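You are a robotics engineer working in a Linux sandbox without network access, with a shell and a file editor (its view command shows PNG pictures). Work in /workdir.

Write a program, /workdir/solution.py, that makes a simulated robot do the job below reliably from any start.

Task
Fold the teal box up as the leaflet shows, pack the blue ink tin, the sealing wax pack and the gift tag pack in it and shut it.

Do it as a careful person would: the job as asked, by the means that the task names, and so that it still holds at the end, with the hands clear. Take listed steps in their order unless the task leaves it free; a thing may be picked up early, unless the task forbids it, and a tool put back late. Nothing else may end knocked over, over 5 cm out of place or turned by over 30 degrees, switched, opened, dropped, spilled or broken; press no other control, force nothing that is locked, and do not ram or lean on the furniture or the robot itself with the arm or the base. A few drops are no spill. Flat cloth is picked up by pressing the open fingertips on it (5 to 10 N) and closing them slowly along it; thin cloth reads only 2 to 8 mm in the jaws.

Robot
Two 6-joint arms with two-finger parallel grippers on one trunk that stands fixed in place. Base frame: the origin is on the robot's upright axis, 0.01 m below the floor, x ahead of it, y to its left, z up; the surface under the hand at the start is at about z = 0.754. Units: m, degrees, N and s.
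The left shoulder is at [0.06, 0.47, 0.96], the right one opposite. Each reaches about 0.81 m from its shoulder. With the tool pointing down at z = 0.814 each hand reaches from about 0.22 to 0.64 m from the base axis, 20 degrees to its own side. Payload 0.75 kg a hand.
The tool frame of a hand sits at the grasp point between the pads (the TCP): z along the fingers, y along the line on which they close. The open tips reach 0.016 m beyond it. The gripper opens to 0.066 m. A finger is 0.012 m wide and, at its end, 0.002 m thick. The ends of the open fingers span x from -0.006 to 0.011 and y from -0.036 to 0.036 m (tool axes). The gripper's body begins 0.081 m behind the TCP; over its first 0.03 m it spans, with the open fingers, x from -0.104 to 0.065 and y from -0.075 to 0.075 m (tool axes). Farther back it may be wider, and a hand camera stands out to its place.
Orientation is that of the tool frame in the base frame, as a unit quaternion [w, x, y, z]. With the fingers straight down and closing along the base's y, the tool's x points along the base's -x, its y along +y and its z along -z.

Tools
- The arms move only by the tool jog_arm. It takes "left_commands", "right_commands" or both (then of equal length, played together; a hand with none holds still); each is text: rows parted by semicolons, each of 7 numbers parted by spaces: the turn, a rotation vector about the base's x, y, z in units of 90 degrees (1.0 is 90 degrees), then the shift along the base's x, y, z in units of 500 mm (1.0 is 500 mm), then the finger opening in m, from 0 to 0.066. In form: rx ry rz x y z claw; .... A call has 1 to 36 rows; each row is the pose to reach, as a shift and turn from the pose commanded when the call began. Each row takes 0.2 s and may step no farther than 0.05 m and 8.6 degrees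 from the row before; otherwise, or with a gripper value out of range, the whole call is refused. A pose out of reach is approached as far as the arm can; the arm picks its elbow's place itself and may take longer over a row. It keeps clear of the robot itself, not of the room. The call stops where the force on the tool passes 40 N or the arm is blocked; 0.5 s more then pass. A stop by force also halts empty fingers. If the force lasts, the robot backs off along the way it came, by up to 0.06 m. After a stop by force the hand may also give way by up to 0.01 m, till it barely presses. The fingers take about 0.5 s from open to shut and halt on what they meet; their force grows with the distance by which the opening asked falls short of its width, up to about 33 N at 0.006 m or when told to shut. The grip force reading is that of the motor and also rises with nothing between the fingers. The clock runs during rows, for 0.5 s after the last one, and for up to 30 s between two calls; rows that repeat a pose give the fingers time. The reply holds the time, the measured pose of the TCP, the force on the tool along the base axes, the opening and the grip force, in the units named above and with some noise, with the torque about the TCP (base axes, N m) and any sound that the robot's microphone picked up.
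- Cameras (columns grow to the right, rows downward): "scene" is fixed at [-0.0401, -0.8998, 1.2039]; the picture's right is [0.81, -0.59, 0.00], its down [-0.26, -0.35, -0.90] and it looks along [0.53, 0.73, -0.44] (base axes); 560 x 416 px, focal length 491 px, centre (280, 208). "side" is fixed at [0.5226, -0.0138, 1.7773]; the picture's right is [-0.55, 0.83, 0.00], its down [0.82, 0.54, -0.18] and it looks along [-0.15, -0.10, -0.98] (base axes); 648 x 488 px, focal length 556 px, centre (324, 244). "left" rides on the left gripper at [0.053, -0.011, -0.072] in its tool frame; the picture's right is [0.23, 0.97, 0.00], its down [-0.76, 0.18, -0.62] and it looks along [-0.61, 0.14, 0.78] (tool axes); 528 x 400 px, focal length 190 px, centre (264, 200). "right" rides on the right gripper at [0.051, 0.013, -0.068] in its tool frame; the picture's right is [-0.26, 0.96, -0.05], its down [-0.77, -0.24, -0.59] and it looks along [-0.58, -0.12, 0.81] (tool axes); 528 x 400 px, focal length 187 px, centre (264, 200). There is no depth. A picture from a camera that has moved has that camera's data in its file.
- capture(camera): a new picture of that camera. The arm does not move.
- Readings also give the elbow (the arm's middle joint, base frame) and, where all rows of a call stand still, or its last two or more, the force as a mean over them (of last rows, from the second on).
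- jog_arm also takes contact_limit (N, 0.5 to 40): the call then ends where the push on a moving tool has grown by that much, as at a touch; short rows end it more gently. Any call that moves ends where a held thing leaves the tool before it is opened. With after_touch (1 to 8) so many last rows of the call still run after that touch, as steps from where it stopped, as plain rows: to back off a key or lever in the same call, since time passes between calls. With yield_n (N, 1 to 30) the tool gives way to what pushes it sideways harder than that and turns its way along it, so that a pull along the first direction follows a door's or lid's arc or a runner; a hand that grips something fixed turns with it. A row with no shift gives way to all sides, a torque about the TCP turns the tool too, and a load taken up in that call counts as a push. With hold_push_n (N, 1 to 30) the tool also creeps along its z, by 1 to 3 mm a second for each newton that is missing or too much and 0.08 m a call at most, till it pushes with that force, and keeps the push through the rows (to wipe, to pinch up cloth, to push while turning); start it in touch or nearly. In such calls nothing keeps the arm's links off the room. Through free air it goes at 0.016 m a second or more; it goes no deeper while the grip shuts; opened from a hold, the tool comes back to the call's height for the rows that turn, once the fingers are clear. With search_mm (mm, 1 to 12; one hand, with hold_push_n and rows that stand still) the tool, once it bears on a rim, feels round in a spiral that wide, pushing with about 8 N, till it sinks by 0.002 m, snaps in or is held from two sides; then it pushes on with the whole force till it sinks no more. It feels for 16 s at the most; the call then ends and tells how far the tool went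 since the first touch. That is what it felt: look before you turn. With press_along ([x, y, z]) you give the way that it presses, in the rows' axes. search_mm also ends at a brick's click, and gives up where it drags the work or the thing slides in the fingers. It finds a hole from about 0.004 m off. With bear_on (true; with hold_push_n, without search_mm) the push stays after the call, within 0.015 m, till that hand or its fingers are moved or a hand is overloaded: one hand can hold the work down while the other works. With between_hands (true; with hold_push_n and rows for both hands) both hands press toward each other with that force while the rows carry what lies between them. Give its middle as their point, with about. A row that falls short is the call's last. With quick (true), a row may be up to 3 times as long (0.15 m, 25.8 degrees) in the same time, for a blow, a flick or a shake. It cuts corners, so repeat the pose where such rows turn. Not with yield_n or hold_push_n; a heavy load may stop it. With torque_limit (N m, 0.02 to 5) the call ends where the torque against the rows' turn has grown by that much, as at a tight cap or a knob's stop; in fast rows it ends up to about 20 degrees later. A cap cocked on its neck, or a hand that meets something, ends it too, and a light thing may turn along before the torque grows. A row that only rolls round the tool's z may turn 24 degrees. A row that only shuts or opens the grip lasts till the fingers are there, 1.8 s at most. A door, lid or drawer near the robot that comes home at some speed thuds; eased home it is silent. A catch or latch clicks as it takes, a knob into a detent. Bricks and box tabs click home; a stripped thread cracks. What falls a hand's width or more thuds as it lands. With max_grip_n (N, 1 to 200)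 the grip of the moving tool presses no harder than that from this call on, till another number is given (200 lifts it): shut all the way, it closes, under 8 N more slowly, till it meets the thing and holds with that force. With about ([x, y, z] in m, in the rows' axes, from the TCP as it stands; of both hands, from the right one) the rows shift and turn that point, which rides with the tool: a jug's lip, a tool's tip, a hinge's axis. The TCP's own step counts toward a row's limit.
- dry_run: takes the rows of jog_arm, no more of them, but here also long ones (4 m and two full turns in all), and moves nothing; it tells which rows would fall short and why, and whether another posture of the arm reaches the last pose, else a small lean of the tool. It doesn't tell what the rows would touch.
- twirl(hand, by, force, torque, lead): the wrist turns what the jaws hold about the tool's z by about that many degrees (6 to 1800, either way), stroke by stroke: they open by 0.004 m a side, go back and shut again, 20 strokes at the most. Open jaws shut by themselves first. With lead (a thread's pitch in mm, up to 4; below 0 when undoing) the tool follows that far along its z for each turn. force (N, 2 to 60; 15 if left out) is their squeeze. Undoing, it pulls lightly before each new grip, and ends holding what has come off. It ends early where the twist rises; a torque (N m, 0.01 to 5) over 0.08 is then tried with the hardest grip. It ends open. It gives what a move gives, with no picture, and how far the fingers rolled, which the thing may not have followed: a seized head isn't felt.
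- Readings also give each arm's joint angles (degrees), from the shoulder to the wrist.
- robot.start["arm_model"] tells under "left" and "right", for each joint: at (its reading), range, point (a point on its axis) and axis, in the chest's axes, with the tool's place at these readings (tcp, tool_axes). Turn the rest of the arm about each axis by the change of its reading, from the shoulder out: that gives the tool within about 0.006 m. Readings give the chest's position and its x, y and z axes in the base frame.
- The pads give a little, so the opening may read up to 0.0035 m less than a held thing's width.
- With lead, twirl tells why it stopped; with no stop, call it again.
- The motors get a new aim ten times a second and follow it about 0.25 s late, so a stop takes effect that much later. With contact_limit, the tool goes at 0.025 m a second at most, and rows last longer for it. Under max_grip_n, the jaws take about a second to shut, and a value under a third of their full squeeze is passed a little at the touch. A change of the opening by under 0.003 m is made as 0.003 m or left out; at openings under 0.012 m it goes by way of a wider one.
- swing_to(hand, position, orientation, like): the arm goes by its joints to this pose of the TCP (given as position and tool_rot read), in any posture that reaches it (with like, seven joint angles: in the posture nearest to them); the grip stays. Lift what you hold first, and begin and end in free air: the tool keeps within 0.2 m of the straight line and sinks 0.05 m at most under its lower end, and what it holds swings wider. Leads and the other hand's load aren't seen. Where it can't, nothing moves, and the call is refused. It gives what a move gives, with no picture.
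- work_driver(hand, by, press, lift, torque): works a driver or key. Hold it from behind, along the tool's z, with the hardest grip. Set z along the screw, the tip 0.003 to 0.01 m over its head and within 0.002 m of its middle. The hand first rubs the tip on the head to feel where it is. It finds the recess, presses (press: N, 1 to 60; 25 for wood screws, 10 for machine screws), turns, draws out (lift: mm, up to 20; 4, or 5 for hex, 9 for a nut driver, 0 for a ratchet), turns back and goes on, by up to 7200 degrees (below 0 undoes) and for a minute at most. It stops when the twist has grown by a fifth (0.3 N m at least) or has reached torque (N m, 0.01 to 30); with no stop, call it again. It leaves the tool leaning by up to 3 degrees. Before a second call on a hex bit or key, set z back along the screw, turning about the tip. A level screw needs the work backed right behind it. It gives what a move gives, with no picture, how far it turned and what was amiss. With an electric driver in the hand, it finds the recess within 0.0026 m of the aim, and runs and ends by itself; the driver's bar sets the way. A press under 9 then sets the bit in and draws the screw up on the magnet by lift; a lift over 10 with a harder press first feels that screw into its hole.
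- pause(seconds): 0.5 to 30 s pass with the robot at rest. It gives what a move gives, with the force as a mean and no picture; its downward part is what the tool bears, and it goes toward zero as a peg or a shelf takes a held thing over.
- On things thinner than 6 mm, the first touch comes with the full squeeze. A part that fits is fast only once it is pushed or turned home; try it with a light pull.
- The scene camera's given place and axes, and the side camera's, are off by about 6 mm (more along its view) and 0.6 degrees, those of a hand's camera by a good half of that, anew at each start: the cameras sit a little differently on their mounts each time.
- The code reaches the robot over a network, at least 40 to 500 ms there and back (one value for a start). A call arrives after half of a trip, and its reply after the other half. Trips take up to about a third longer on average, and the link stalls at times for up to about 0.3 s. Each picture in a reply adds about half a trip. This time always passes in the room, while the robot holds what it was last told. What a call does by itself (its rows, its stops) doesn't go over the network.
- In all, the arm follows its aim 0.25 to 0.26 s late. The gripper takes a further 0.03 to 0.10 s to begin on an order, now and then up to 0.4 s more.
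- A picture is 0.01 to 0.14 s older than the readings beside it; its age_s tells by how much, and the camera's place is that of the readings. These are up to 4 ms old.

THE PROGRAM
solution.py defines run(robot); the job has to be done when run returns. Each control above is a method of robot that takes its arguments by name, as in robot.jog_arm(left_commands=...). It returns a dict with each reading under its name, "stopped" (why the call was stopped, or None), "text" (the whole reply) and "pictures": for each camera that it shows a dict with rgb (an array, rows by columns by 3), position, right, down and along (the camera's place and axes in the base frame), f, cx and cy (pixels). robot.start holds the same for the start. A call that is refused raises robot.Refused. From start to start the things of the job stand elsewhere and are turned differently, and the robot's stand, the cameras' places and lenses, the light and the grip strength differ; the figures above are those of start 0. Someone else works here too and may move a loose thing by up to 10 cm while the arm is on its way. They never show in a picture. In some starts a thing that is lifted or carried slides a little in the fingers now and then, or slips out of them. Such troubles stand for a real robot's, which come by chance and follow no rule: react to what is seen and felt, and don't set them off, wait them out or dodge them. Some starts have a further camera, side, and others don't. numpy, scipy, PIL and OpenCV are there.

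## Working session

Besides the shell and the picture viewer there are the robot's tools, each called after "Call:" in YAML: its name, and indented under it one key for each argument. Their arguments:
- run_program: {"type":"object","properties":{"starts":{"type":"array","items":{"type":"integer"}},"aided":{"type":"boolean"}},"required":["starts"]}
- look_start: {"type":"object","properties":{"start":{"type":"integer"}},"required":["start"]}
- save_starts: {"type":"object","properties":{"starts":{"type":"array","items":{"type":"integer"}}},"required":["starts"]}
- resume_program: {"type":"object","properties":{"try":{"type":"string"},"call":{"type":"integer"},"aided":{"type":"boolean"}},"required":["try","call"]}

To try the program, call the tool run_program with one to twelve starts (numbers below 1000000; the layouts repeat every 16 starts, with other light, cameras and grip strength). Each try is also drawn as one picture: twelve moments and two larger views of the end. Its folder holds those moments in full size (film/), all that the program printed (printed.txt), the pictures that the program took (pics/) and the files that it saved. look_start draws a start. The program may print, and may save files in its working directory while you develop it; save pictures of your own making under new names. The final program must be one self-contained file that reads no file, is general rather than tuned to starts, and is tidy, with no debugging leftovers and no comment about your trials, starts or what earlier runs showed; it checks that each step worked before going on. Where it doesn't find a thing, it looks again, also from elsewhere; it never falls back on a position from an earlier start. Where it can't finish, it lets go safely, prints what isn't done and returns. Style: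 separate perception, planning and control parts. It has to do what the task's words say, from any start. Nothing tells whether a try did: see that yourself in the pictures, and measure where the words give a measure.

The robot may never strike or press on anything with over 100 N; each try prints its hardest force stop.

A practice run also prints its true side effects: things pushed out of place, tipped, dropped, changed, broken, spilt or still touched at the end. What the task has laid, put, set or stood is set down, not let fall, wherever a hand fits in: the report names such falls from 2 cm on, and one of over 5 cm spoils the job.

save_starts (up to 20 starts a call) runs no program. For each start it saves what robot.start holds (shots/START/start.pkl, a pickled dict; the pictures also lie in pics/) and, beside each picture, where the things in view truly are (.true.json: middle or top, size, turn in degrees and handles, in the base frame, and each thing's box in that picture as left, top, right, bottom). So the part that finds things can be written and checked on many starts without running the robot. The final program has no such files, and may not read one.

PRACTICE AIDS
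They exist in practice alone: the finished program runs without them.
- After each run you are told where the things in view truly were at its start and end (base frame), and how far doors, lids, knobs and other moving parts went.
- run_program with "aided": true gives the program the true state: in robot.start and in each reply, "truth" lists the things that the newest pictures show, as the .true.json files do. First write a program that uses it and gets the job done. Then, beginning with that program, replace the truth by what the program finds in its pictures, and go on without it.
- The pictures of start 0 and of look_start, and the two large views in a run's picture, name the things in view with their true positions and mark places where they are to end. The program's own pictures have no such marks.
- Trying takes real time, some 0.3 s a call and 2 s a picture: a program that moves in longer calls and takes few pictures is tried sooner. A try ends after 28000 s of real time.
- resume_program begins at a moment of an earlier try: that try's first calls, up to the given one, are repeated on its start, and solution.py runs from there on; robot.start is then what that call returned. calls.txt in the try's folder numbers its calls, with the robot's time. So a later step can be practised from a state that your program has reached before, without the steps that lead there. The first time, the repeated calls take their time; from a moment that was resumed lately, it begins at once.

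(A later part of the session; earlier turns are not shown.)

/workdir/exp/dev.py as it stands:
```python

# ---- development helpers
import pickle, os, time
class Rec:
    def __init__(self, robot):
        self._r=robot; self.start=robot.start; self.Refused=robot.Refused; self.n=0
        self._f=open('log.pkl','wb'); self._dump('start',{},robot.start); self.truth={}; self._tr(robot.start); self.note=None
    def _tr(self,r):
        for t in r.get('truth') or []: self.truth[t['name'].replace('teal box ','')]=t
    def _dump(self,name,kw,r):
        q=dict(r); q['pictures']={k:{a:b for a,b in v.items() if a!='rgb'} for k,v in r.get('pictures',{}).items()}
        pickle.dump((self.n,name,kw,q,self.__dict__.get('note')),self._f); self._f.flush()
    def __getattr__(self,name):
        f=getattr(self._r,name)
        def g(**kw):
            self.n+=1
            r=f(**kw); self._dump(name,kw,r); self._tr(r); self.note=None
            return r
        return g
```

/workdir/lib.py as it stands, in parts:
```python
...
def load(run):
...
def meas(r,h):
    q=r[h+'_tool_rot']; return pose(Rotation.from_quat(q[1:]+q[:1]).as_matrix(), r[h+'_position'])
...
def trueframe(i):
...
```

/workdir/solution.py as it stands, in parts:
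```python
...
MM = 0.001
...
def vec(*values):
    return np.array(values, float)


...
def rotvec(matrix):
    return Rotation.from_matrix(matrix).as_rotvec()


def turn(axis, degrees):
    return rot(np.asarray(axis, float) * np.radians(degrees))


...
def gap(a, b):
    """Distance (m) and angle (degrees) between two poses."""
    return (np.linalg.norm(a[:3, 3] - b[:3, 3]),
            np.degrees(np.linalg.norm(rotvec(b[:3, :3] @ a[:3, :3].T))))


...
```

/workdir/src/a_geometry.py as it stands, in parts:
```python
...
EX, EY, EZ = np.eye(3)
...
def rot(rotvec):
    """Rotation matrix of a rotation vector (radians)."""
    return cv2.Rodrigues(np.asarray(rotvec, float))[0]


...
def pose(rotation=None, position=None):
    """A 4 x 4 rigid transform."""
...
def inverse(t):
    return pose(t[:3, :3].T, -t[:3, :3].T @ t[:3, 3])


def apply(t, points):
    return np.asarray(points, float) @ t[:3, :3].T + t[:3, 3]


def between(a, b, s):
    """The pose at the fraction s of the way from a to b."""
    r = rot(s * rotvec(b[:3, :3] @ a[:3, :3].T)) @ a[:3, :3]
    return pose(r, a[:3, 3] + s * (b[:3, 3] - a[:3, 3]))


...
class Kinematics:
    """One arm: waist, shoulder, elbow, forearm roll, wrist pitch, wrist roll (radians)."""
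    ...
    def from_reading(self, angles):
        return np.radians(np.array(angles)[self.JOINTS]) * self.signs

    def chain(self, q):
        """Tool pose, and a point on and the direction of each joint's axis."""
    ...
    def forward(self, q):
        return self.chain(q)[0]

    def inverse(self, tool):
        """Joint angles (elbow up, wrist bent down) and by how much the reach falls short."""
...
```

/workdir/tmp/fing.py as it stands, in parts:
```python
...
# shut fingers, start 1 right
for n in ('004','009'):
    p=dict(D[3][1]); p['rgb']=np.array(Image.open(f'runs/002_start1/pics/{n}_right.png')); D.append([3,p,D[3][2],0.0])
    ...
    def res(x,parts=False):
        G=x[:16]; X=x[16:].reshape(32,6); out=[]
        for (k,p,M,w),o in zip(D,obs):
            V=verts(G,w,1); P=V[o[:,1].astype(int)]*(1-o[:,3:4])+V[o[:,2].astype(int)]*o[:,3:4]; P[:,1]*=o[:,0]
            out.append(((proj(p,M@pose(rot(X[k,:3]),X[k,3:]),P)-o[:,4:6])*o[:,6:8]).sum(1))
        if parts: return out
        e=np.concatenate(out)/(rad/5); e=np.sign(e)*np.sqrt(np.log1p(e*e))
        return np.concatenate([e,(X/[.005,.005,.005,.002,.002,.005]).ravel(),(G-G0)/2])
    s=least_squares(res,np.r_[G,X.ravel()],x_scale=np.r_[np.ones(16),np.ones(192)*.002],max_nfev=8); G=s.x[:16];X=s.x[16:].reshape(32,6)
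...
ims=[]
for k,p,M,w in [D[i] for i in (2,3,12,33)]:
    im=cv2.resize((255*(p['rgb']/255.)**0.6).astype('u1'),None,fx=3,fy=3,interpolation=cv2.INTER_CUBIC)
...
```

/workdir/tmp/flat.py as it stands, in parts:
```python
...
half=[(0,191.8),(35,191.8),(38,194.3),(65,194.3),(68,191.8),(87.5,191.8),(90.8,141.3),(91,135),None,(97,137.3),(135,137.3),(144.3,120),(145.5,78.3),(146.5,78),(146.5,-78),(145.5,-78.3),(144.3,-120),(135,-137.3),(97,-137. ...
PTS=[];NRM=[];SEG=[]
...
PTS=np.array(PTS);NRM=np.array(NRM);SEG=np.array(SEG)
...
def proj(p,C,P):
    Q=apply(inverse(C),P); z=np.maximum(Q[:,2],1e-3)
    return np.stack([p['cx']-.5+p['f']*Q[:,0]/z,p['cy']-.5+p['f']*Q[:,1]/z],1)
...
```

View /workdir/tmp/m.png

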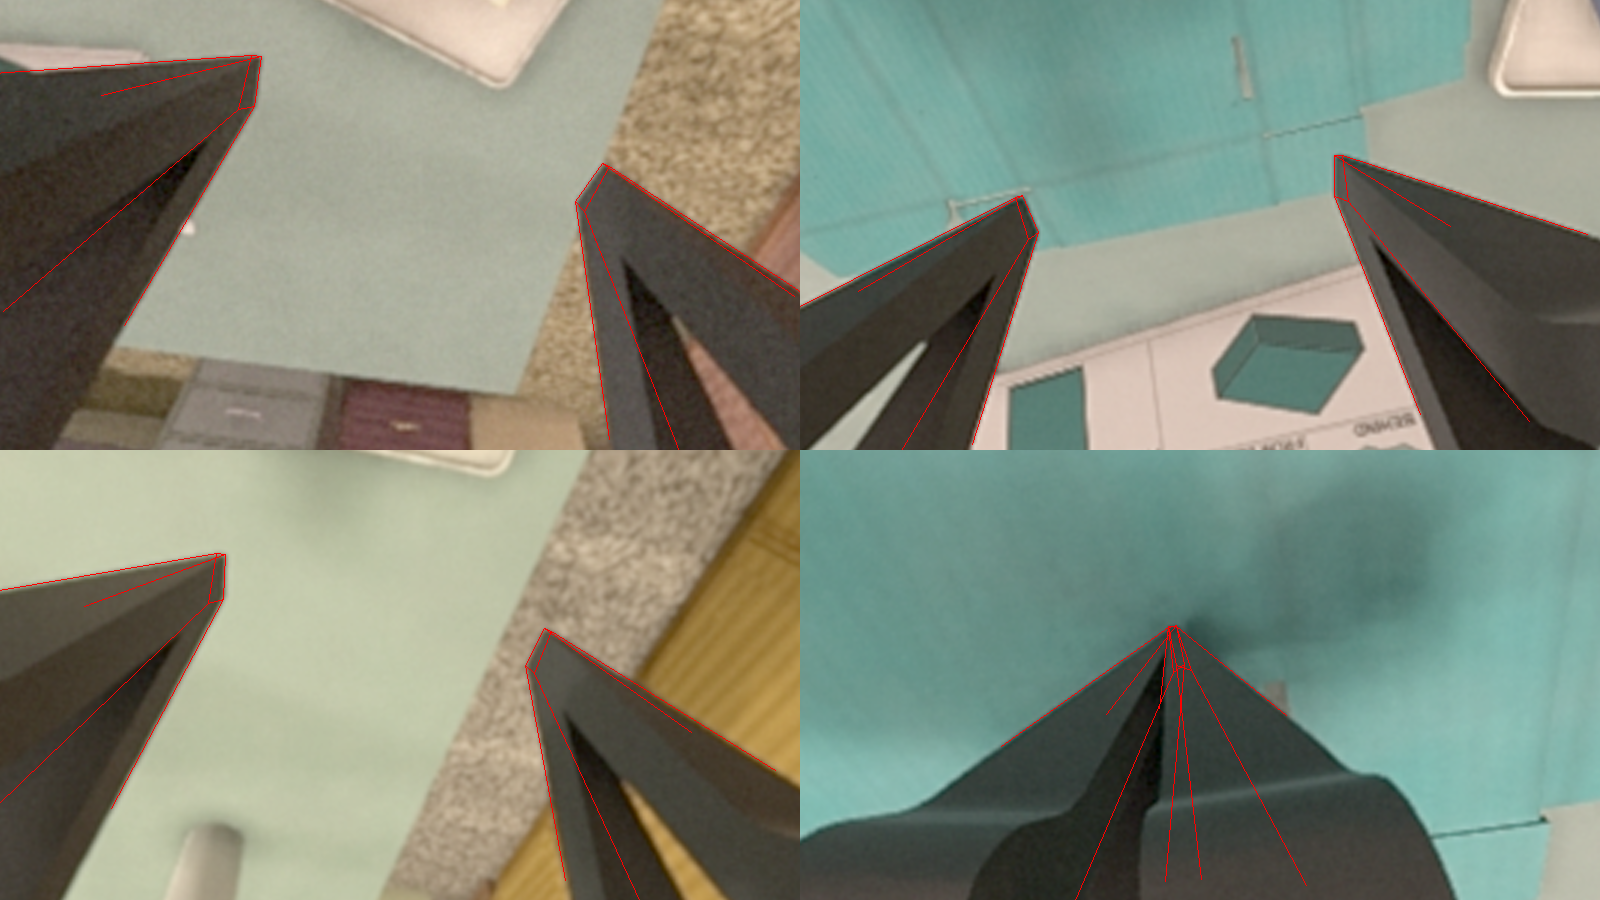

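```bash
cd /workdir; sed -i "s/for n in ('004','009'):/for n in ():/; s/(G-G0)\/2\])/(G-G0)\/2,(X[[2,3,12,13],5]-[.0093,-.0041,.0012,.0019])\/.0002])/; s/(2,3,12,33)/(2,3,12,13)/" tmp/fing.py; ./py tmp/fing.py | tail -6
cat > tmp/ba2.py <<'E'
from flat import *
out=pickle.load(open('tmp/cal.pkl','rb')); X=pickle.load(open('tmp/mounts.pkl','rb'))
adj={(97,137.3):.5,(135,-137.3):.8,(38,194.3):.47,(33,78.3):.73,(33,72.3):.32,(70,72.3):.79,(70,78.3):1.29,(94,-141):.87,(107,-149.5):.5,(145.5,-78.3):-.4,(144.3,120):-.3}
for k,a in enumerate(half[:-1]):
    if a in adj: PTS[SEG==k]+=NRM[SEG==k]*adj[a]/1000
cal={}
for key,(K,B,rec) in out.items():
    Bi=inverse(B); m0=X[key[0]*2+(key[1]=='right')]
    for r in rec:
        T,P,A=K.chain(r['q']); c=apply(T,[0,0,-0.1]); r['g']=np.array([np.cross(c-P[j],-EZ)@A[j] for j in range(6)])
    def res(x):
        o=[]
        for r in rec:
            C=Bi@pose(None,x[12:15]+K.shoulder)@pose(rot([x[15],x[16],0]))@pose(None,-K.shoulder)@K.forward(r['q']+x[:6]+np.r_[0,x[17:21],0]*r['g'])@r['mount']@pose(rot(x[6:9]),x[9:12])
            o.append(((proj(r['p'],C,PTS[r['m']])-r['tgt'])*r['n']).sum(1))
        return np.concatenate(o)
    def f(x):
        e=res(x)/0.3; e=np.sign(e)*np.sqrt(np.log1p(e*e))*0.3
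        return np.r_[e,x[:6]/.04,(x[6:12]-m0)/[.002,.002,.002,.0002,.0002,.0004],x[12:15]/.004,x[15:17]/.005,x[17:21]/.05]
    s=least_squares(f,np.zeros(21),x_scale=0.01,max_nfev=60);x=s.x
    print(key,'med %.3f'%np.median(abs(res(x))),'off',np.degrees(x[:6]),'dm',(x[6:12]-m0)*1000,'base',x[12:15]*1000,np.degrees(x[15:17]),'sag deg/m',np.degrees(x[17:21]))
    cal[key]=x
    E=np.degrees([r['q']-r['qc'] for r in rec]); G=np.array([r['g'] for r in rec])
pickle.dump(cal,open('tmp/calx.pkl','wb'))
E
./py tmp/ba2.py
```

```text
2 0.0750406043605648 [[-1.3, 0.1], [8.7, 0.2], [8.4, 2.0], [-3.0, 2.0], [-15.4, 4.0], [19.5, 3.3], [16.6, 19.3], [-19.0, 19.0]]
mean [ 0.31 -0.87 -0.6  -0.01 -0.08 -0.97] std [3.1  2.16 4.1  1.79 1.83 3.39]
[[-0.29 -3.62 -1.69 -0.13 -0.56  9.31]
 [ 6.6  -0.21  6.94  1.32 -1.26 -4.06]
 [ 1.48 -3.43 -3.71 -0.88 -1.75  1.18]
 [-3.23 -1.88 -6.05  2.32  1.51  1.94]]
(1, 'left') med 0.186 off [ 0.85  0.19 -0.39 -2.26  0.52 -1.4 ] dm [-2.14  0.26  1.85 -0.25  0.17  0.16] base [-0.21  1.57 -1.19] [-0.24 -0.11] sag deg/m [-0.08  0.9  -0.81 -0.91]
(1, 'right') med 0.182 off [-0.24  0.91  0.12  0.71 -0.84 -0.44] dm [-1.01 -2.1  -2.4   0.13  0.27  0.21] base [-1.21 -1.05  1.02] [ 0.19 -0.82] sag deg/m [-0.03  0.5   0.08 -0.53]
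(6, 'left') med 0.203 off [-0.96  0.45 -0.55  3.26  2.37 -1.9 ] dm [-4.9   0.81  1.   -0.07  0.07  0.02] base [ 6.62 -3.15  0.01] [-0.17 -0.  ] sag deg/m [-0.32  1.04  1.2  -0.43]
(6, 'right') med 0.182 off [-0.26  0.21  0.45  0.81 -0.88  0.18] dm [-2.1   2.18  1.6   0.04 -0.04  0.28] base [ 0.17 -1.28  0.6 ] [ 0.14 -0.42] sag deg/m [ 0.02  0.89 -0.29 -1.22]
```

Call:
save_starts:
  starts: [16,17,23,29,1007,55555]

```text
shots/16: start.pkl, pics/000_scene.true.json, pics/000_right.true.json, pics/000_left.true.json, pics/000_side.true.json
shots/17: start.pkl, pics/000_scene.true.json, pics/000_right.true.json, pics/000_left.true.json, pics/000_side.true.json
shots/23: start.pkl, pics/000_scene.true.json, pics/000_right.true.json, pics/000_left.true.json, pics/000_side.true.json
shots/29: start.pkl, pics/000_scene.true.json, pics/000_right.true.json, pics/000_left.true.json, pics/000_side.true.json
shots/1007: start.pkl, pics/000_scene.true.json, pics/000_right.true.json, pics/000_left.true.json, pics/000_side.true.json
shots/55555: start.pkl, pics/000_scene.true.json, pics/000_right.true.json, pics/000_left.true.json, pics/000_side.true.json
```

```bash
cd /workdir; ./py - <<'E'
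from lib import *
for i in (0,16,1,17,7,23,13,29,15,1007,3,55555):
    B,T=trueframe(i); d=pickle.load(open(f'shots/{i}/start.pkl','rb'))
    print(i,list(d['pictures']),d['pictures']['scene']['position'],[(n[:8],t['centre'],t['yaw']) for n,t in T.items() if 'size' in t and 'centre' in t],T['teal box']['size'])
E
```

```text
0 ['scene', 'right', 'left', 'side'] [-0.04 -0.9   1.2 ] [('teal box', [0.377, -0.227, 0.756], 171.0), ('blue ink', [0.506, 0.159, 0.768], 160.0), ('sealing ', [0.52, 0.08, 0.767], 17.0), ('gift tag', [0.545, 0.0, 0.767], -176.0), ('picking ', [0.528, 0.086, 0.761], -163.0)] [0.188, 0.163, 0.003]
16 ['scene', 'right', 'left', 'side'] [ 0.01 -0.93  1.19] [('teal box', [0.377, -0.227, 0.756], 171.0), ('blue ink', [0.506, 0.159, 0.768], 160.0), ('sealing ', [0.52, 0.08, 0.767], 17.0), ('gift tag', [0.545, 0.0, 0.767], -176.0), ('picking ', [0.528, 0.086, 0.761], -163.0), ('box leaf', [0.643, -0.383, 0.887], -106.0)] [0.188, 0.163, 0.003]
1 ['scene', 'right', 'left', 'side'] [ 0.23 -1.22  1.22] [('teal box', [0.333, -0.059, 0.753], -173.0), ('blue ink', [0.344, 0.212, 0.765], 32.0), ('sealing ', [0.328, 0.29, 0.766], -6.0), ('gift tag', [0.337, 0.364, 0.764], 171.0), ('picking ', [0.342, 0.292, 0.758], -7.0)] [0.188, 0.163, 0.003]
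17 ['scene', 'right', 'left', 'side'] [ 0.2  -0.88  1.11] [('teal box', [0.333, -0.059, 0.753], -173.0), ('blue ink', [0.344, 0.212, 0.765], 32.0), ('sealing ', [0.328, 0.29, 0.766], -6.0), ('gift tag', [0.337, 0.364, 0.764], 171.0), ('picking ', [0.342, 0.292, 0.758], -7.0)] [0.188, 0.163, 0.003]
7 ['scene', 'right', 'left', 'side'] [ 0.12 -0.95  1.07] [('teal box', [0.454, -0.204, 0.75], 173.0), ('blue ink', [0.536, 0.052, 0.762], -168.0), ('sealing ', [0.526, 0.165, 0.763], 176.0), ('gift tag', [0.509, 0.238, 0.762], -3.0), ('picking ', [0.518, 0.139, 0.755], 6.0)] [0.188, 0.163, 0.003]
23 ['scene', 'right', 'left', 'side'] [0.16 0.7  1.07] [('teal box', [0.454, -0.204, 0.75], 173.0), ('blue ink', [0.536, 0.052, 0.762], -168.0), ('sealing ', [0.526, 0.165, 0.763], 176.0), ('gift tag', [0.509, 0.238, 0.762], -3.0)] [0.188, 0.163, 0.003]
13 ['scene', 'right', 'left', 'side'] [0.08 0.9  1.19] [('teal box', [0.271, 0.004, 0.754], -173.0), ('blue ink', [0.447, 0.282, 0.766], -120.0), ('sealing ', [0.374, 0.307, 0.767], -139.0), ('gift tag', [0.291, 0.353, 0.766], -3.0), ('dish soa', [0.537, 0.461, 0.865], 168.0), ('picking ', [0.364, 0.313, 0.759], 62.0)] [0.188, 0.163, 0.003]
29 ['scene', 'right', 'left', 'side'] [-0.35 -0.51  1.23] [('teal box', [0.271, 0.004, 0.754], -173.0), ('blue ink', [0.447, 0.282, 0.766], -120.0), ('sealing ', [0.374, 0.307, 0.767], -139.0), ('gift tag', [0.291, 0.353, 0.766], -3.0)] [0.188, 0.163, 0.003]
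15 ['scene', 'right', 'left', 'side'] [0.31 0.81 1.16] [('teal box', [0.361, -0.152, 0.754], 168.0), ('blue ink', [0.455, 0.283, 0.765], 53.0), ('sealing ', [0.445, 0.186, 0.765], -13.0), ('gift tag', [0.422, 0.103, 0.765], 16.0), ('picking ', [0.438, 0.206, 0.758], -8.0), ('brewer w', [0.722, 0.244, 0.852], -68.0)] [0.188, 0.163, 0.003]
1007 ['scene', 'right', 'left', 'side'] [0.32 0.79 1.22] [('teal box', [0.361, -0.152, 0.754], 168.0), ('blue ink', [0.455, 0.283, 0.765], 53.0), ('sealing ', [0.445, 0.186, 0.765], -13.0), ('gift tag', [0.422, 0.103, 0.765], 16.0), ('picking ', [0.438, 0.206, 0.758], -8.0)] [0.188, 0.163, 0.003]
3 ['scene', 'right', 'left', 'side'] [ 0.05 -0.9   1.04] [('teal box', [0.402, -0.086, 0.737], -164.0), ('blue ink', [0.257, 0.215, 0.749], -42.0), ('sealing ', [0.343, 0.232, 0.749], 142.0), ('gift tag', [0.414, 0.246, 0.748], -34.0), ('picking ', [0.327, 0.24, 0.741], -86.0), ('desk cal', [0.648, 0.422, 0.83], 118.0)] [0.188, 0.163, 0.003]
55555 ['scene', 'right', 'left', 'side'] [ 0.12 -0.85  1.24] [('teal box', [0.402, -0.086, 0.737], -164.0), ('blue ink', [0.257, 0.215, 0.749], -42.0), ('sealing ', [0.343, 0.232, 0.749], 142.0), ('gift tag', [0.414, 0.246, 0.748], -34.0), ('picking ', [0.327, 0.24, 0.741], -86.0)] [0.188, 0.163, 0.003]
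```

```bash
cd /workdir
cat > exp/e3.py <<'E'
DOWN=np.diag([-1.,1,-1])
def run(robot):
    robot=Rec(robot); h='right'
    c=np.array(robot.truth['teal box']['centre'])
    T=pose(DOWN,c+[0,0,0.06]); q=Rotation.from_matrix(T[:3,:3]).as_quat()
    robot.note={h:T.copy()}
    robot.swing_to(hand=h,position=[float(x) for x in T[:3,3]],orientation=[float(q[3])]+[float(x) for x in q[:3]])
    def step(d,n=1):
        d=np.array(d)/1000; T[:3,3]+=d; robot.note={h:T.copy()}
        robot.jog_arm(right_commands=';'.join('0 0 0 %f %f %f 0.0'%tuple(2*d*(i+1)/n) for i in range(n)))
    for i in range(3): step([0,0,0],3)
    for d in ([0,0,3],[0,0,-3],[3,0,0],[-3,0,0],[0,3,0],[0,-3,0]):
        for i in range(8): step(d)
        step([0,0,0],8)
    for n in (1,3,10):
        for d in ([0,0,30],[0,0,-30],[0,30,0],[0,-30,0]): step(d,n); step([0,0,0],4)
    step([0,0,-25],3)
    for i in range(10): step([0,0,-4])
    for i in range(12): step([0,0,4])
E
cat src/a_geometry.py exp/dev.py exp/e3.py > solution.py
```

```text
(no output)
```

Call:
run_program:
  starts: [1]
  aided: true

```text
start 1: the program ran to its end; ended at 122 s after 105 calls; force stops 1, the hardest at 44 N; side effects: none; picture: runs/006_start1/film.png
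truly, at the start (base frame, m): teal box middle [0.333, -0.059, 0.753], turned -173.0 degrees; blue ink tin middle [0.344, 0.212, 0.765], turned 32.0 degrees; teal box inside top [0.333, -0.061, 0.755], turned -173.0 degrees; sealing wax pack middle [0.328, 0.29, 0.766], turned -6.0 degrees; gift tag pack middle [0.337, 0.364, 0.764], turned 171.0 degrees; teal box front wall middle [0.32, 0.048, 0.753], turned to -0.0 degrees (shut 90.0, open 0.0); teal box wall top middle [0.317, 0.078, 0.753], turned to -0.0 degrees (shut 90.0, open 0.0); teal box left front ear middle [0.44, 0.062, 0.753], turned to -0.0 degrees (shut 90.0, open 0.0); teal box inner wall middle [0.313, 0.107, 0.753], turned to -0.0 degrees (shut 90.0, open 0.0); teal box left side middle [0.453, -0.045, 0.753], turned to 0.0 degrees (shut 90.0, open 0.0); teal box right front ear middle [0.201, 0.033, 0.753], turned to -0.0 degrees (shut 90.0, open 0.0); teal box right side middle [0.213, -0.073, 0.753], turned to 0.0 degrees (shut 90.0, open 0.0); teal box back wall middle [0.346, -0.167, 0.753], turned to -0.0 degrees (shut 90.0, open 0.0); teal box left back ear middle [0.465, -0.152, 0.753], turned to 0.0 degrees (shut 90.0, open 0.0); teal box right back ear middle [0.226, -0.18, 0.753], turned to 0.0 degrees (shut 90.0, open 0.0); picking tray middle [0.342, 0.292, 0.758], turned -7.0 degrees
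truly, at the end (base frame, m): teal box middle [0.337, -0.054, 0.753], turned -173.0 degrees; blue ink tin middle [0.344, 0.212, 0.765], turned 32.0 degrees; teal box inside top [0.338, -0.055, 0.755], turned -173.0 degrees; sealing wax pack middle [0.328, 0.29, 0.766], turned -6.0 degrees; gift tag pack middle [0.337, 0.364, 0.764], turned 171.0 degrees; teal box back wall middle [0.35, -0.161, 0.753], turned to 0.0 degrees (shut 90.0, open 0.0); teal box front wall middle [0.325, 0.054, 0.753], turned to 0.0 degrees (shut 90.0, open 0.0); teal box right side middle [0.218, -0.068, 0.753], turned to 0.0 degrees (shut 90.0, open 0.0); teal box left side middle [0.457, -0.04, 0.753], turned to 0.0 degrees (shut 90.0, open 0.0); teal box wall top middle [0.321, 0.083, 0.753], turned to 0.0 degrees (shut 90.0, open 0.0); teal box right back ear middle [0.23, -0.175, 0.753], turned to 0.0 degrees (shut 90.0, open 0.0); teal box right front ear middle [0.205, 0.039, 0.753], turned to 0.0 degrees (shut 90.0, open 0.0); teal box left back ear middle [0.47, -0.147, 0.753], turned to 0.0 degrees (shut 90.0, open 0.0); teal box left front ear middle [0.445, 0.067, 0.753], turned to 0.0 degrees (shut 90.0, open 0.0); teal box inner wall middle [0.318, 0.113, 0.753], turned to 0.0 degrees (shut 90.0, open 0.0); teal box lid middle [0.362, -0.264, 0.753], turned to -0.0 degrees (shut 90.0, open 0.0)
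truly, parts that move: teal box front wall turns from 90 (shut) to 0 (open) degrees: -0 at the start, -0 to -0 on the way, 0 at the end; teal box wall top turns from 90 (shut) to 0 (open) degrees: -0 at the start, -0 to -0 on the way, 0 at the end; teal box left front ear turns from 90 (shut) to 0 (open) degrees: -0 at the start, -0 to -0 on the way, 0 at the end; teal box inner wall turns from 90 (shut) to 0 (open) degrees: -0 at the start, -0 to -0 on the way, 0 at the end; teal box left side turns from 90 (shut) to 0 (open) degrees: 0 at the start, 0 to 0 on the way, 0 at the end; teal box right front ear turns from 90 (shut) to 0 (open) degrees: -0 at the start, -0 to -0 on the way, 0 at the end; teal box right side turns from 90 (shut) to 0 (open) degrees: 0 at the start, 0 to 0 on the way, 0 at the end; teal box back wall turns from 90 (shut) to 0 (open) degrees: -0 at the start, -0 to -0 on the way, 0 at the end
```

```bash
cd /workdir; ./py - <<'E'
from lib import *
run=sorted(glob.glob('runs/*'))[-1].split('/')[1]
L=load(run); K=Kinematics(L[0][3]['arm_model']['right']); T0=L[1][4]['right']
for n,name,kw,r,note in L[1:]:
    T=meas(r,'right'); C=note['right']
    print(n,' '.join('%.0f'%x for x in (C-T0)[:3,3]*1000),'|',' '.join('%.1f'%x for x in (T-T0)[:3,3]*1000),'|',' '.join('%.2f'%x for x in np.degrees(K.inverse(T)[0]-K.inverse(C)[0])[:5]),'|',r['right_contact_force'][2] if n>82 else '')
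E
```

```text
1 0 0 0 | -6.0 -2.9 -17.5 | 0.44 2.14 -0.19 -0.13 0.30 | 
2 0 0 0 | -5.9 -3.6 -17.6 | 0.42 2.12 -0.12 -0.20 0.35 | 
3 0 0 0 | -5.9 -3.6 -17.6 | 0.42 2.12 -0.12 -0.20 0.35 | 
4 0 0 0 | -5.9 -3.6 -17.6 | 0.42 2.12 -0.12 -0.20 0.35 | 
5 0 0 3 | -5.6 -3.6 -15.5 | 0.40 2.13 0.06 -0.24 0.00 | 
6 0 0 6 | -6.2 -4.2 -13.2 | 0.41 2.13 0.21 -0.20 0.01 | 
7 0 0 9 | -6.6 -4.7 -10.9 | 0.44 2.13 0.37 -0.27 -0.06 | 
8 0 0 12 | -6.8 -6.0 -8.8 | 0.37 2.25 0.36 -0.27 0.25 | 
9 0 0 15 | -7.2 -5.9 -6.4 | 0.42 2.26 0.47 -0.26 0.13 | 
10 0 0 18 | -7.4 -6.5 -3.1 | 0.40 2.10 0.70 -0.26 0.06 | 
11 0 0 21 | -7.2 -6.7 -0.8 | 0.37 2.14 0.79 -0.26 -0.06 | 
12 0 0 24 | -7.4 -6.5 2.5 | 0.40 2.09 0.80 -0.26 -0.03 | 
13 0 0 24 | -7.5 -6.6 2.6 | 0.43 2.12 0.73 -0.33 0.10 | 
14 0 0 21 | -6.7 -5.5 2.4 | 0.40 1.79 0.72 -0.27 -0.07 | 
15 0 0 18 | -6.3 -4.7 2.5 | 0.40 1.51 0.57 -0.23 0.11 | 
16 0 0 15 | -5.6 -3.7 2.6 | 0.38 1.28 0.32 -0.20 0.34 | 
17 0 0 12 | -4.8 -2.4 2.5 | 0.39 1.02 0.16 -0.21 0.34 | 
18 0 0 9 | -3.7 -0.9 2.0 | 0.39 0.76 0.10 -0.25 0.09 | 
19 0 0 6 | -3.5 -0.2 1.1 | 0.40 0.53 0.07 -0.21 0.10 | 
20 0 0 3 | -3.8 -0.9 -2.2 | 0.37 0.53 0.14 -0.18 0.19 | 
21 0 0 0 | -3.4 -0.5 -4.5 | 0.34 0.51 0.03 -0.11 0.22 | 
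22 0 0 0 | -3.3 -0.8 -4.9 | 0.35 0.48 0.18 -0.21 0.05 | 
23 3 0 0 | -2.2 -2.5 -6.6 | 0.43 0.37 0.76 -0.25 -0.17 | 
24 6 0 0 | 0.4 -3.9 -7.5 | 0.35 0.41 0.89 -0.18 -0.02 | 
25 9 0 0 | 3.4 -3.2 -7.7 | 0.43 0.48 0.79 -0.30 -0.06 | 
26 12 0 0 | 6.2 -3.6 -7.9 | 0.38 0.45 0.88 -0.20 -0.06 | 
27 15 0 0 | 9.4 -4.1 -8.5 | 0.33 0.45 1.00 -0.20 -0.19 | 
28 18 0 0 | 12.4 -3.5 -8.5 | 0.37 0.53 0.85 -0.21 -0.11 | 
29 21 0 0 | 15.3 -3.7 -8.7 | 0.36 0.50 0.94 -0.22 -0.18 | 
30 24 0 0 | 17.8 -3.0 -7.9 | 0.48 0.52 0.72 -0.29 0.12 | 
31 24 0 0 | 17.8 -3.0 -7.9 | 0.48 0.52 0.72 -0.29 0.12 | 
32 21 0 0 | 18.1 -2.6 -7.9 | 0.19 0.77 0.25 -0.25 0.09 | 
33 18 0 0 | 17.1 -4.2 -9.7 | -0.09 1.09 0.05 -0.29 0.23 | 
34 15 0 0 | 14.9 -5.4 -12.5 | -0.29 1.42 0.04 -0.16 0.13 | 
35 12 0 0 | 11.6 -5.2 -14.5 | -0.24 1.78 -0.20 -0.19 0.27 | 
36 9 0 0 | 8.6 -6.6 -17.1 | -0.35 2.04 -0.12 -0.12 0.24 | 
37 6 0 0 | 5.1 -7.0 -17.8 | -0.34 2.01 0.11 -0.10 0.04 | 
38 3 0 0 | 1.8 -6.9 -17.4 | -0.30 1.96 0.14 -0.09 0.07 | 
39 0 0 0 | -0.3 -7.2 -17.7 | -0.41 2.03 0.07 -0.08 0.06 | 
40 0 0 0 | -0.7 -7.4 -17.8 | -0.38 1.98 0.20 -0.08 -0.01 | 
41 0 3 0 | -2.6 -6.5 -17.6 | -0.28 1.58 0.90 -0.22 -0.13 | 
42 0 6 0 | -2.1 -2.9 -14.4 | -0.30 1.22 0.87 -0.17 0.01 | 
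43 0 9 0 | -1.0 1.0 -10.5 | -0.34 0.70 0.98 -0.20 -0.15 | 
44 0 12 0 | -0.7 4.7 -7.7 | -0.29 0.34 1.03 -0.27 -0.16 | 
45 0 15 0 | -1.3 7.6 -7.8 | -0.28 0.31 1.12 -0.16 -0.15 | 
46 0 18 0 | -0.8 9.8 -8.4 | -0.37 0.28 1.29 -0.15 -0.29 | 
47 0 21 0 | -0.4 12.3 -7.6 | -0.44 0.15 1.35 -0.15 -0.23 | 
48 0 24 0 | -0.5 16.5 -8.5 | -0.31 0.36 1.14 -0.25 -0.28 | 
49 0 24 0 | -0.4 16.7 -8.1 | -0.31 0.36 1.05 -0.25 -0.20 | 
50 0 21 0 | -0.2 17.2 -8.4 | -0.11 0.86 0.16 -0.29 0.04 | 
51 0 18 0 | -2.2 14.1 -12.5 | 0.03 1.36 0.10 -0.17 0.07 | 
52 0 15 0 | -3.9 11.0 -16.3 | 0.19 1.83 0.05 -0.16 0.06 | 
53 0 12 0 | -6.2 8.3 -19.0 | 0.42 2.20 -0.04 -0.15 0.20 | 
54 0 9 0 | -5.7 5.7 -19.5 | 0.38 2.30 -0.11 -0.09 0.07 | 
55 0 6 0 | -5.6 2.2 -19.2 | 0.34 2.21 0.01 -0.11 0.03 | 
56 0 3 0 | -5.4 -0.6 -18.1 | 0.34 2.16 -0.10 -0.11 0.20 | 
57 0 0 0 | -5.3 -3.6 -17.8 | 0.33 2.14 -0.12 -0.12 0.23 | 
58 0 0 0 | -5.3 -3.7 -17.9 | 0.32 2.14 -0.09 -0.12 0.21 | 
59 0 0 30 | -6.5 -6.9 8.2 | 0.27 1.94 1.14 -0.23 -0.47 | 
60 0 0 30 | -6.9 -6.7 8.7 | 0.31 1.98 0.96 -0.18 -0.17 | 
61 0 0 0 | -4.1 -1.5 -4.3 | 0.34 0.28 0.42 -0.10 0.06 | 
62 0 0 0 | -4.0 -1.3 -4.6 | 0.36 0.25 0.54 -0.14 -0.19 | 
63 0 30 0 | -1.9 22.4 -9.9 | -0.20 0.42 1.31 -0.20 -0.36 | 
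64 0 30 0 | -2.1 22.9 -9.9 | -0.15 0.48 1.20 -0.20 -0.30 | 
65 0 0 0 | -4.6 -4.0 -18.2 | 0.23 2.19 -0.12 -0.12 0.19 | 
66 0 0 0 | -5.0 -4.9 -18.9 | 0.22 2.10 0.21 -0.12 -0.05 | 
67 0 0 30 | -5.7 -7.5 9.4 | 0.14 1.91 0.93 -0.19 -0.08 | 
68 0 0 30 | -5.6 -7.4 9.7 | 0.14 1.91 0.87 -0.19 -0.01 | 
69 0 0 0 | -2.5 -1.6 -4.4 | 0.18 0.43 0.17 -0.10 0.17 | 
70 0 0 0 | -2.4 -1.5 -4.6 | 0.19 0.37 0.31 -0.14 -0.08 | 
71 0 30 0 | -1.6 22.1 -9.1 | -0.24 0.32 1.33 -0.20 -0.28 | 
72 0 30 0 | -1.5 22.3 -9.1 | -0.24 0.37 1.24 -0.20 -0.24 | 
73 0 0 0 | -5.6 -4.2 -17.7 | 0.32 2.02 0.10 -0.12 0.14 | 
74 0 0 0 | -5.8 -4.5 -17.9 | 0.32 1.98 0.22 -0.12 0.06 | 
75 0 0 30 | -7.0 -7.4 8.5 | 0.28 1.89 1.17 -0.19 -0.29 | 
76 0 0 30 | -7.0 -7.5 8.5 | 0.27 1.87 1.20 -0.19 -0.31 | 
77 0 0 0 | -3.3 -0.5 -4.4 | 0.34 0.41 0.19 -0.14 0.00 | 
78 0 0 0 | -3.3 -0.5 -4.5 | 0.34 0.42 0.19 -0.14 -0.01 | 
79 0 30 0 | -0.3 23.5 -9.0 | -0.31 0.60 0.76 -0.13 -0.09 | 
80 0 30 0 | -0.3 23.6 -9.0 | -0.30 0.62 0.73 -0.13 -0.08 | 
81 0 0 0 | -5.8 -3.3 -18.0 | 0.41 2.06 0.08 -0.16 -0.04 | 
82 0 0 0 | -5.8 -3.4 -18.1 | 0.40 2.06 0.11 -0.16 -0.07 | 
83 0 0 -25 | -3.3 -1.5 -28.9 | 0.24 0.30 0.31 -0.03 0.06 | 1.9
84 0 0 -29 | -2.8 -1.2 -33.8 | 0.21 0.49 0.14 -0.03 0.04 | 1.6
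85 0 0 -33 | -3.2 -1.5 -38.4 | 0.25 0.54 0.18 -0.11 0.05 | 2.4
86 0 0 -37 | -3.1 -1.3 -39.9 | 0.25 0.30 0.07 -0.11 0.39 | 4.9
87 0 0 -41 | -2.9 -1.0 -40.0 | 0.23 -0.13 0.03 -0.03 0.77 | 11.6
88 0 0 -45 | -2.5 -0.4 -40.1 | 0.24 -0.54 -0.05 -0.07 1.10 | 15.8
89 0 0 -49 | -2.3 0.1 -40.1 | 0.24 -1.06 0.05 -0.04 1.26 | 21.5
90 0 0 -53 | -1.9 1.3 -40.0 | 0.33 -1.46 -0.10 -0.19 1.59 | 24.7
91 0 0 -57 | -1.1 2.2 -40.0 | 0.27 -1.93 -0.09 -0.08 1.70 | 30.0
92 0 0 -61 | -0.1 3.7 -40.0 | 0.27 -2.34 -0.19 -0.08 1.80 | 33.2
93 0 0 -65 | 1.2 5.8 -39.7 | 0.23 -2.79 -0.28 0.07 1.74 | 0.6
94 0 0 -61 | 0.2 4.5 -39.7 | 0.22 -2.40 -0.14 0.15 1.52 | -2.2
95 0 0 -57 | -1.1 2.5 -39.8 | 0.23 -1.93 -0.13 0.11 1.71 | -3.3
96 0 0 -53 | -1.4 1.3 -37.7 | 0.22 -1.69 -0.18 0.00 1.86 | -2.8
97 0 0 -49 | -1.3 1.4 -34.5 | 0.20 -1.47 -0.43 0.04 2.06 | -4.7
98 0 0 -45 | -1.4 1.1 -30.8 | 0.19 -1.46 -0.37 0.04 1.99 | -4.5
99 0 0 -41 | -1.5 0.9 -26.1 | 0.19 -1.55 -0.34 0.04 2.06 | -2.8
100 0 0 -37 | -1.2 1.1 -22.7 | 0.17 -1.41 -0.48 0.04 2.05 | -3.5
101 0 0 -33 | -0.9 1.4 -18.9 | 0.16 -1.30 -0.65 0.04 2.11 | -4.4
102 0 0 -29 | -0.8 1.5 -15.7 | 0.19 -1.12 -0.82 -0.04 2.20 | -4.2
103 0 0 -25 | -0.8 1.6 -11.7 | 0.19 -1.08 -0.89 -0.04 2.22 | -3.2
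104 0 0 -21 | -0.8 1.3 -7.9 | 0.15 -1.14 -0.72 0.04 2.03 | -3.6
105 0 0 -17 | -0.8 1.4 -3.4 | 0.19 -1.20 -0.73 -0.07 2.02 | -3.8
```

```bash
cd /workdir
./py - <<'E'
from lib import *
rows=[]
for run in ['003_start1','003_start6']:
  L=load(run)
  for h in ('left','right'):
    K=Kinematics(L[0][3]['arm_model'][h]); prev=None
    for n,name,kw,r,note in L:
        if note and h in note:
            qc,_=K.inverse(note[h]); qm=K.from_reading(r[h+'_joint angles'])
            if prev is not None:
                q1,_=K.inverse(between(prev,note[h],0.8)); T,P,A=K.chain(qm)
                out=np.cross(A[1],EZ); c=apply(T,[0,0,-0.1])
                rows.append(np.r_[np.degrees(qm-qc),np.degrees(qc-q1),(P[2]-P[0])@out,(P[3]-P[2])@out,(c-P[3])@out,np.cross(c-P[3],-EZ)@A[3],np.cross(c-P[3],-EZ)@A[4]])
            prev=note[h]
R=np.array(rows)
for j,cols in ((1,[12,13,14]),(2,[13,14]),(3,[15]),(4,[16])):
    for s in (1,-1):
        m=s*R[:,6+j]>1.0; A=np.c_[np.ones(m.sum()),R[m][:,cols]]; x=np.linalg.lstsq(A,R[m,j],rcond=None)[0]
        print(j,s,m.sum(),x,(A@x-R[m,j]).std().round(2),A.mean(0))
E
```

```text
1 1 69 [0.02 1.49 0.33 1.09] 0.23 [1.   0.24 0.27 0.01]
1 -1 38 [0.1  4.95 2.8  1.89] 0.19 [1.   0.17 0.26 0.02]
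2 1 46 [-1.08  4.65  2.68] 0.34 [1.   0.25 0.02]
2 -1 70 [0.31 2.59 0.41] 0.4 [1.   0.27 0.02]
3 1 60 [-0.15  4.32] 0.21 [ 1.   -0.01]
3 -1 49 [0.1  5.72] 0.2 [1.   0.01]
4 1 71 [-0.09  3.38] 0.24 [1. 0.]
4 -1 39 [0.1  4.77] 0.27 [1.   0.02]
```

```bash
cd /workdir; cat > src/c_control.py <<'E'


# ======================================================================================
# Control
# ======================================================================================

OPEN = 0.066
TIP = pose(None, vec(3.6, 0, 16) * MM)     # the middle between the fingertips, in the tool frame


class Unfinished(Exception):
    """A step of the job could not be done."""


class Arm:
    """What is known of one arm: its calibration, its readings and its last command.

    All poses that come in or go out are true poses of the fingertips' middle.
    """

    SAG = np.radians(vec(0, 0, 0.85, 0, 0, 0))     # bending per metre of the hand's lever

    def __init__(self, name, start):
        self.name = name
        self.kin = Kinematics(start["arm_model"][name])
        self.calibration = np.zeros(11)    # joint offsets, shift and tilt of the base
        self.sense = np.zeros(6)           # which way each joint last moved, -1 to 1
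        self.trim = np.zeros((2, 6))       # learnt part of the lag: its mean and its friction
        self.width = OPEN
        self.read(start)
        self.command = self.tool
        self.goal_q = self.q

    def read(self, reply):
        w, x, y, z = reply[self.name + "_tool_rot"]
        self.tool = pose(Rotation.from_quat([x, y, z, w]).as_matrix(),
                         reply[self.name + "_position"])
        self.q = self.kin.inverse(self.tool)[0]
        self.opening = reply[self.name + "_width"]
        self.force = np.array(reply[self.name + "_contact_force"])

    def levers(self, q):
        """The lever of the hand's weight about each joint."""
        tool, points, axes = self.kin.chain(q)
        arm = apply(tool, vec(0, 0, -0.1)) - points
        return axes[:, 1] * arm[:, 0] - axes[:, 0] * arm[:, 1]

    def base(self, calibration):
        r = rot(np.append(calibration[9:11], 0))
        return pose(r, self.kin.shoulder - r @ self.kin.shoulder + calibration[6:9])

    def true_tool(self, q, calibration=None):
        c = self.calibration if calibration is None else calibration
        return self.base(c) @ self.kin.forward(q + c[:6] + self.SAG * self.levers(q))

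    def joints_for(self, tip):
        """The motor angles that put the fingertips there, and the reach that is missing."""
        q, short = self.kin.inverse(inverse(self.base(self.calibration)) @ tip @ inverse(TIP))
        return q - self.calibration[:6] - self.SAG * self.levers(q), short

    @property
    def tip(self):
        return self.true_tool(self.q) @ TIP

    @property
    def goal(self):
        return self.true_tool(self.goal_q) @ TIP

    def lag(self, q):
        """Where the soft joints rest against their aim: (mean, half width of the dead band)."""
        g = self.levers(q)
        shoulder, elbow = 4.95 * g[1] - 2.05 * g[2] - g[4], 2.0 * g[2] - 0.5 * g[4]
        mean = vec(0, 0.05 + 0.61 * shoulder, elbow, 5 * g[3], 4 * g[4], 0)
        friction = vec(0.28, 0.05 + 0.39 * shoulder, 0.15 + 0.65 * elbow, 0.15, 0.12, 0.35)
        return np.radians(mean) + self.trim[0], np.radians(friction) + self.trim[1]

    def aim(self, q):
        """The pose to command so that the joints come to rest at q."""
        self.sense = np.clip(self.sense + (q - self.goal_q) / np.radians(0.08), -1, 1)
        self.goal_q = q
        mean, friction = self.lag(q)
        return self.kin.forward(q - mean + self.sense * friction)

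    def learn(self, rate):
        """Adapt the lag to where a move through free air came to rest."""
        miss = np.clip(self.q - self.goal_q, -0.01, 0.01) * (np.abs(self.sense) > 0.9)
        self.trim += 0.5 * rate * np.array([miss, -self.sense * miss])


class Hands:
    """Moves both arms along paths of fingertip poses."""

    FAST, WORK, SLOW = (0.030, 7.0), (0.008, 4.0), (0.004, 2.5)     # m and degrees per row
    MAX_ROWS = 36

    def __init__(self, robot):
        self.robot = robot
        self.left, self.right = Arm("left", robot.start), Arm("right", robot.start)
        self.arms = (self.left, self.right)
        self.heard = ""

    def other(self, arm):
        return self.right if arm is self.left else self.left

    def take(self, reply):
        for arm in self.arms:
            arm.read(reply)
        self.heard += reply["text"]
        return reply

    def swing(self, arm, tip):
        """Go by the joints; afterwards the commanded pose is known exactly."""
        command = arm.aim(arm.joints_for(tip)[0])
        x, y, z, w = Rotation.from_matrix(command[:3, :3]).as_quat().tolist()
        self.take(self.robot.swing_to(hand=arm.name, position=command[:3, 3].tolist(),
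                                      orientation=[w, x, y, z]))
        arm.command = command

    def play(self, steps, **options):
        """Send {arm: [(joint angles, opening), ...]}, a row each. True if it ran to its end."""
        rows = {arm: [(arm.command, arm.width)] for arm in steps}
        for step in zip(*steps.values()):
            aims = [arm.aim(q) for arm, (q, _) in zip(steps, step)]
            gaps = [gap(rows[arm][-1][0], aim) for arm, aim in zip(steps, aims)]
            parts = int(max(max(d / 0.048, a / 8.3) for d, a in gaps)) + 1
            for arm, aim, (_, width) in zip(steps, aims, step):
                last = rows[arm][-1][0]
                rows[arm] += [(between(last, aim, (k + 1) / parts), width) for k in range(parts)]
        for first in range(1, max(map(len, rows.values())), self.MAX_ROWS):
            batch = {arm: rows[arm][first:first + self.MAX_ROWS] for arm in steps}
            text = {arm.name + "_commands": "; ".join(self.row(arm, *r) for r in batch[arm])
                    for arm in steps}
            reply = self.take(self.robot.jog_arm(**text, **options))
            for arm in steps:
                arm.command, arm.width = batch[arm][-1]
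            if reply["stopped"]:
                for arm in steps:
                    arm.goal_q, arm.sense = arm.q, np.zeros(6)
                    self.swing(arm, pose(None, 0.004 * EZ) @ arm.tip)
                return False
        return True

    @staticmethod
    def row(arm, command, width):
        turned = rotvec(command[:3, :3] @ arm.command[:3, :3].T) / (np.pi / 2)
        shifted = (command[:3, 3] - arm.command[:3, 3]) / 0.5
        return " ".join("%.6f" % v for v in (*turned, *shifted, np.clip(width, 0, OPEN)))

    def together(self, paths, speed=WORK, **options):
        """Follow {arm: [(pose, opening), ...]}; the arms pass their waypoints together."""
        steps = {arm: [] for arm in paths}
        last = [(arm.goal, arm.width) for arm in paths]
        for marks in zip(*paths.values()):
            gaps = [gap(a, b) + (abs(wa - wb),) for (a, wa), (b, wb) in zip(last, marks)]
            count = int(max(max(d / speed[0], a / speed[1], w / speed[0] / 1.5)
                            for d, a, w in gaps)) + 1
            for arm, (a, wa), (b, wb) in zip(paths, last, marks):
                for s in np.arange(1, count + 1) / count:
                    steps[arm].append((arm.joints_for(between(a, b, s))[0], wa + s * (wb - wa)))
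            last = marks
        return self.play(steps, **options)

    def follow(self, arm, path, speed=WORK, **options):
        return self.together({arm: path}, speed, **options)

    def move(self, arm, tip, width=None, speed=WORK, **options):
        return self.follow(arm, [(tip, arm.width if width is None else width)], speed, **options)

    def settle(self, arm, tolerance=1.0 * MM):
        """In free air, trim the command until the fingertips are where they were sent."""
        for _ in range(3):
            if gap(arm.tip, arm.goal)[0] < tolerance:
                return
            arm.learn(0.7)
            miss = arm.goal_q - arm.q
            arm.sense = np.clip(arm.sense + miss / np.radians(0.08), -1, 1)
            self.play({arm: [(arm.goal_q, arm.width)]})
E
cat >> exp/dev.py <<'E'

np.set_printoptions(precision=1,suppress=True,linewidth=200)
DOWN=np.diag([-1.,1,-1])
SHORT={'left side':'LS','right side':'RS','left front ear':'LFE','right front ear':'RFE','left back ear':'LBE','right back ear':'RBE','front wall':'FW','wall top':'WT','inner wall':'IW','back wall':'BW','lid':'LID','left lid wing':'LW','right lid wing':'RW','lid flap':'FL'}
REF={'teal box':('centre',0,0),'back wall':('pivot',0,-81.6),'front wall':('pivot',0,81.6),'left side':('pivot',94,0),'right side':('pivot',-94,0),'inside':('top',0,-1.8)}
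class Dev:
    """aided sandbox: hands calibrated offline, box frame from the truth"""
    def __init__(s,robot,start=1):
        s.robot=robot=Rec(robot); s.H=Hands(robot); s.L,s.R=s.H.arms; s.z={1:0.7518,6:0.7458}[start]
        s.B=None; s.base=0
        t=robot.start.get('t',0)
        if t>0:
            import glob
            key=s.key(robot.start)
            st=pickle.load(open(glob.glob(f'/workdir/runs/*/state_{key}.pkl')[-1],'rb'))
            for a in s.H.arms: a.__dict__.update(st[a.name])
            s.B=st['B']; s.base=st['n']
        else:
            cal=pickle.load(open('/workdir/tmp/calx.pkl','rb'))
            for a in s.H.arms:
                x=cal[start,a.name]; a.calibration=np.r_[x[:6],x[12:17]]; a.SAG=np.r_[0,x[17:21],0]
                s.H.swing(a,a.tip)
            s.frame(robot.start['truth'])
    def key(s,r): return '%.4f_%.4f_%.4f_%.4f'%(r['left_position'][0],r['left_position'][2],r['right_position'][0],r['right_position'][2]) if 0 else '%.1f'%r['t']
    def mark(s,name):
        r=s.H.take(s.robot.pause(seconds=0.5))
        st={a.name:{k:v for k,v in a.__dict__.items() if k!='kin'} for a in s.H.arms}; st['B']=s.B; st['n']=s.base+s.robot.n
        pickle.dump(st,open(f'state_{s.key(r)}.pkl','wb')); print('MARK',name,'call',st['n'],'t',r['t'])
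    def frame(s,truth):
        T={t['name'].replace('teal box ',''):t for t in truth}
        pts=[(complex(*r[1:])/1000,complex(*T[n][r[0]][:2])) for n,r in REF.items() if n in T]
        if len(pts)<2: return T
        a,b=np.array(pts).T
        ang=np.angle(np.sum((b-b.mean())*np.conj(a-a.mean()))+(0.004*np.exp(1j*np.radians(T['teal box']['yaw']+180)) if 'teal box' in T else 0)); o=b.mean()-a.mean()*np.exp(1j*ang)
        s.B=pose(rot(EZ*ang),[o.real,o.imag,s.z]); return T
    def P(s,x,y,z,yaw=0,lx=0,ly=0,off=0):
        """tip pose in box mm; lx, ly: the hand's top leans toward +X, +Y; off: the point placed lies at this tool y"""
        R=rot(np.radians([-ly,lx,0]))@turn(EZ,yaw)@DOWN
        return s.B@pose(R,vec(x,y,z)*MM-R[:,1]*off*MM)
    def look(s,label='',cams=('side',),update=True):
        for c in cams: r=s.robot.capture(camera=c)
        B=s.B; T=s.frame(r['truth']); d=inverse(B)@s.B
        if not update: s.B=B
        snd=[l for l in s.H.heard.split('\n') if any(k in l for k in ('sound','click','stopped','short','clear','heard'))]; s.H.heard=''
        print(s.base+s.robot.n,label,' '.join('%s=%.0f'%(v,T[k]['now']) for k,v in SHORT.items() if k in T and abs(T[k]['now'])>.6),'| box %.0f %.0f %.1f'%(*(d[:2,3]*1000),np.degrees(np.arctan2(d[1,0],d[0,0]))),'tilt',T.get('teal box',{}).get('tilt'),
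              *['| %s %s e%s w%.0f F%s'%(a.name[0],apply(inverse(s.B),a.tip[:3,3])*1000,s.B[:3,:3].T@(a.tip-a.goal)[:3,3]*1000,a.opening*1000,(s.B[:3,:3].T@a.force).round()) for a in s.H.arms if a.tip[2,3]<0.97],*snd)
        return {SHORT[k]:t['now'] for k,t in T.items() if k in SHORT}
E
cat > mk <<'E'
#!/bin/bash
cd /workdir; cat src/*.py exp/dev.py exp/$1.py > solution.py; python3 -m py_compile solution.py
E
cat > last <<'E'
#!/bin/bash
cd /workdir; d=$(ls -dt runs/*/ | head -1); echo $d; cut -c1-260 $d/printed.txt
E
chmod +x mk last
cat > exp/e4.py <<'E'
def run(robot):
    d=Dev(robot); H=d.H; R=d.R; P=d.P
    # yaw 90: tool y = -X, so the inner finger is at +y
    H.move(R,P(85,0,20,90,2.6,0,33),OPEN,H.FAST); d.look('above'); H.settle(R); d.look('settled')
    H.move(R,P(85,0,8,90,2.6,0,33)); d.look('low'); H.settle(R); d.look('settled')
    d.mark('over side')
    H.move(R,P(85,0,0,90,2.6,0,33),speed=H.SLOW); d.look('down',('right','side'),False)
    H.move(R,P(87,0,0,90,2.6,0,29),0.058,speed=H.SLOW); d.look('pinch',('right','side'),False)
    for k,(lean,w) in enumerate(((-4,55),(-10,55),(-17,52),(-25,49))):
        H.move(R,P(90,0,0,90,lean,0,w/2),w*MM,speed=H.SLOW); d.look('tilt',('right','scene','side'),False)
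    H.move(R,P(90,0,0,90,lean,0,33),OPEN); d.look('open',('right','side'),False)
E
./mk e4
```

```text
(no output)
```

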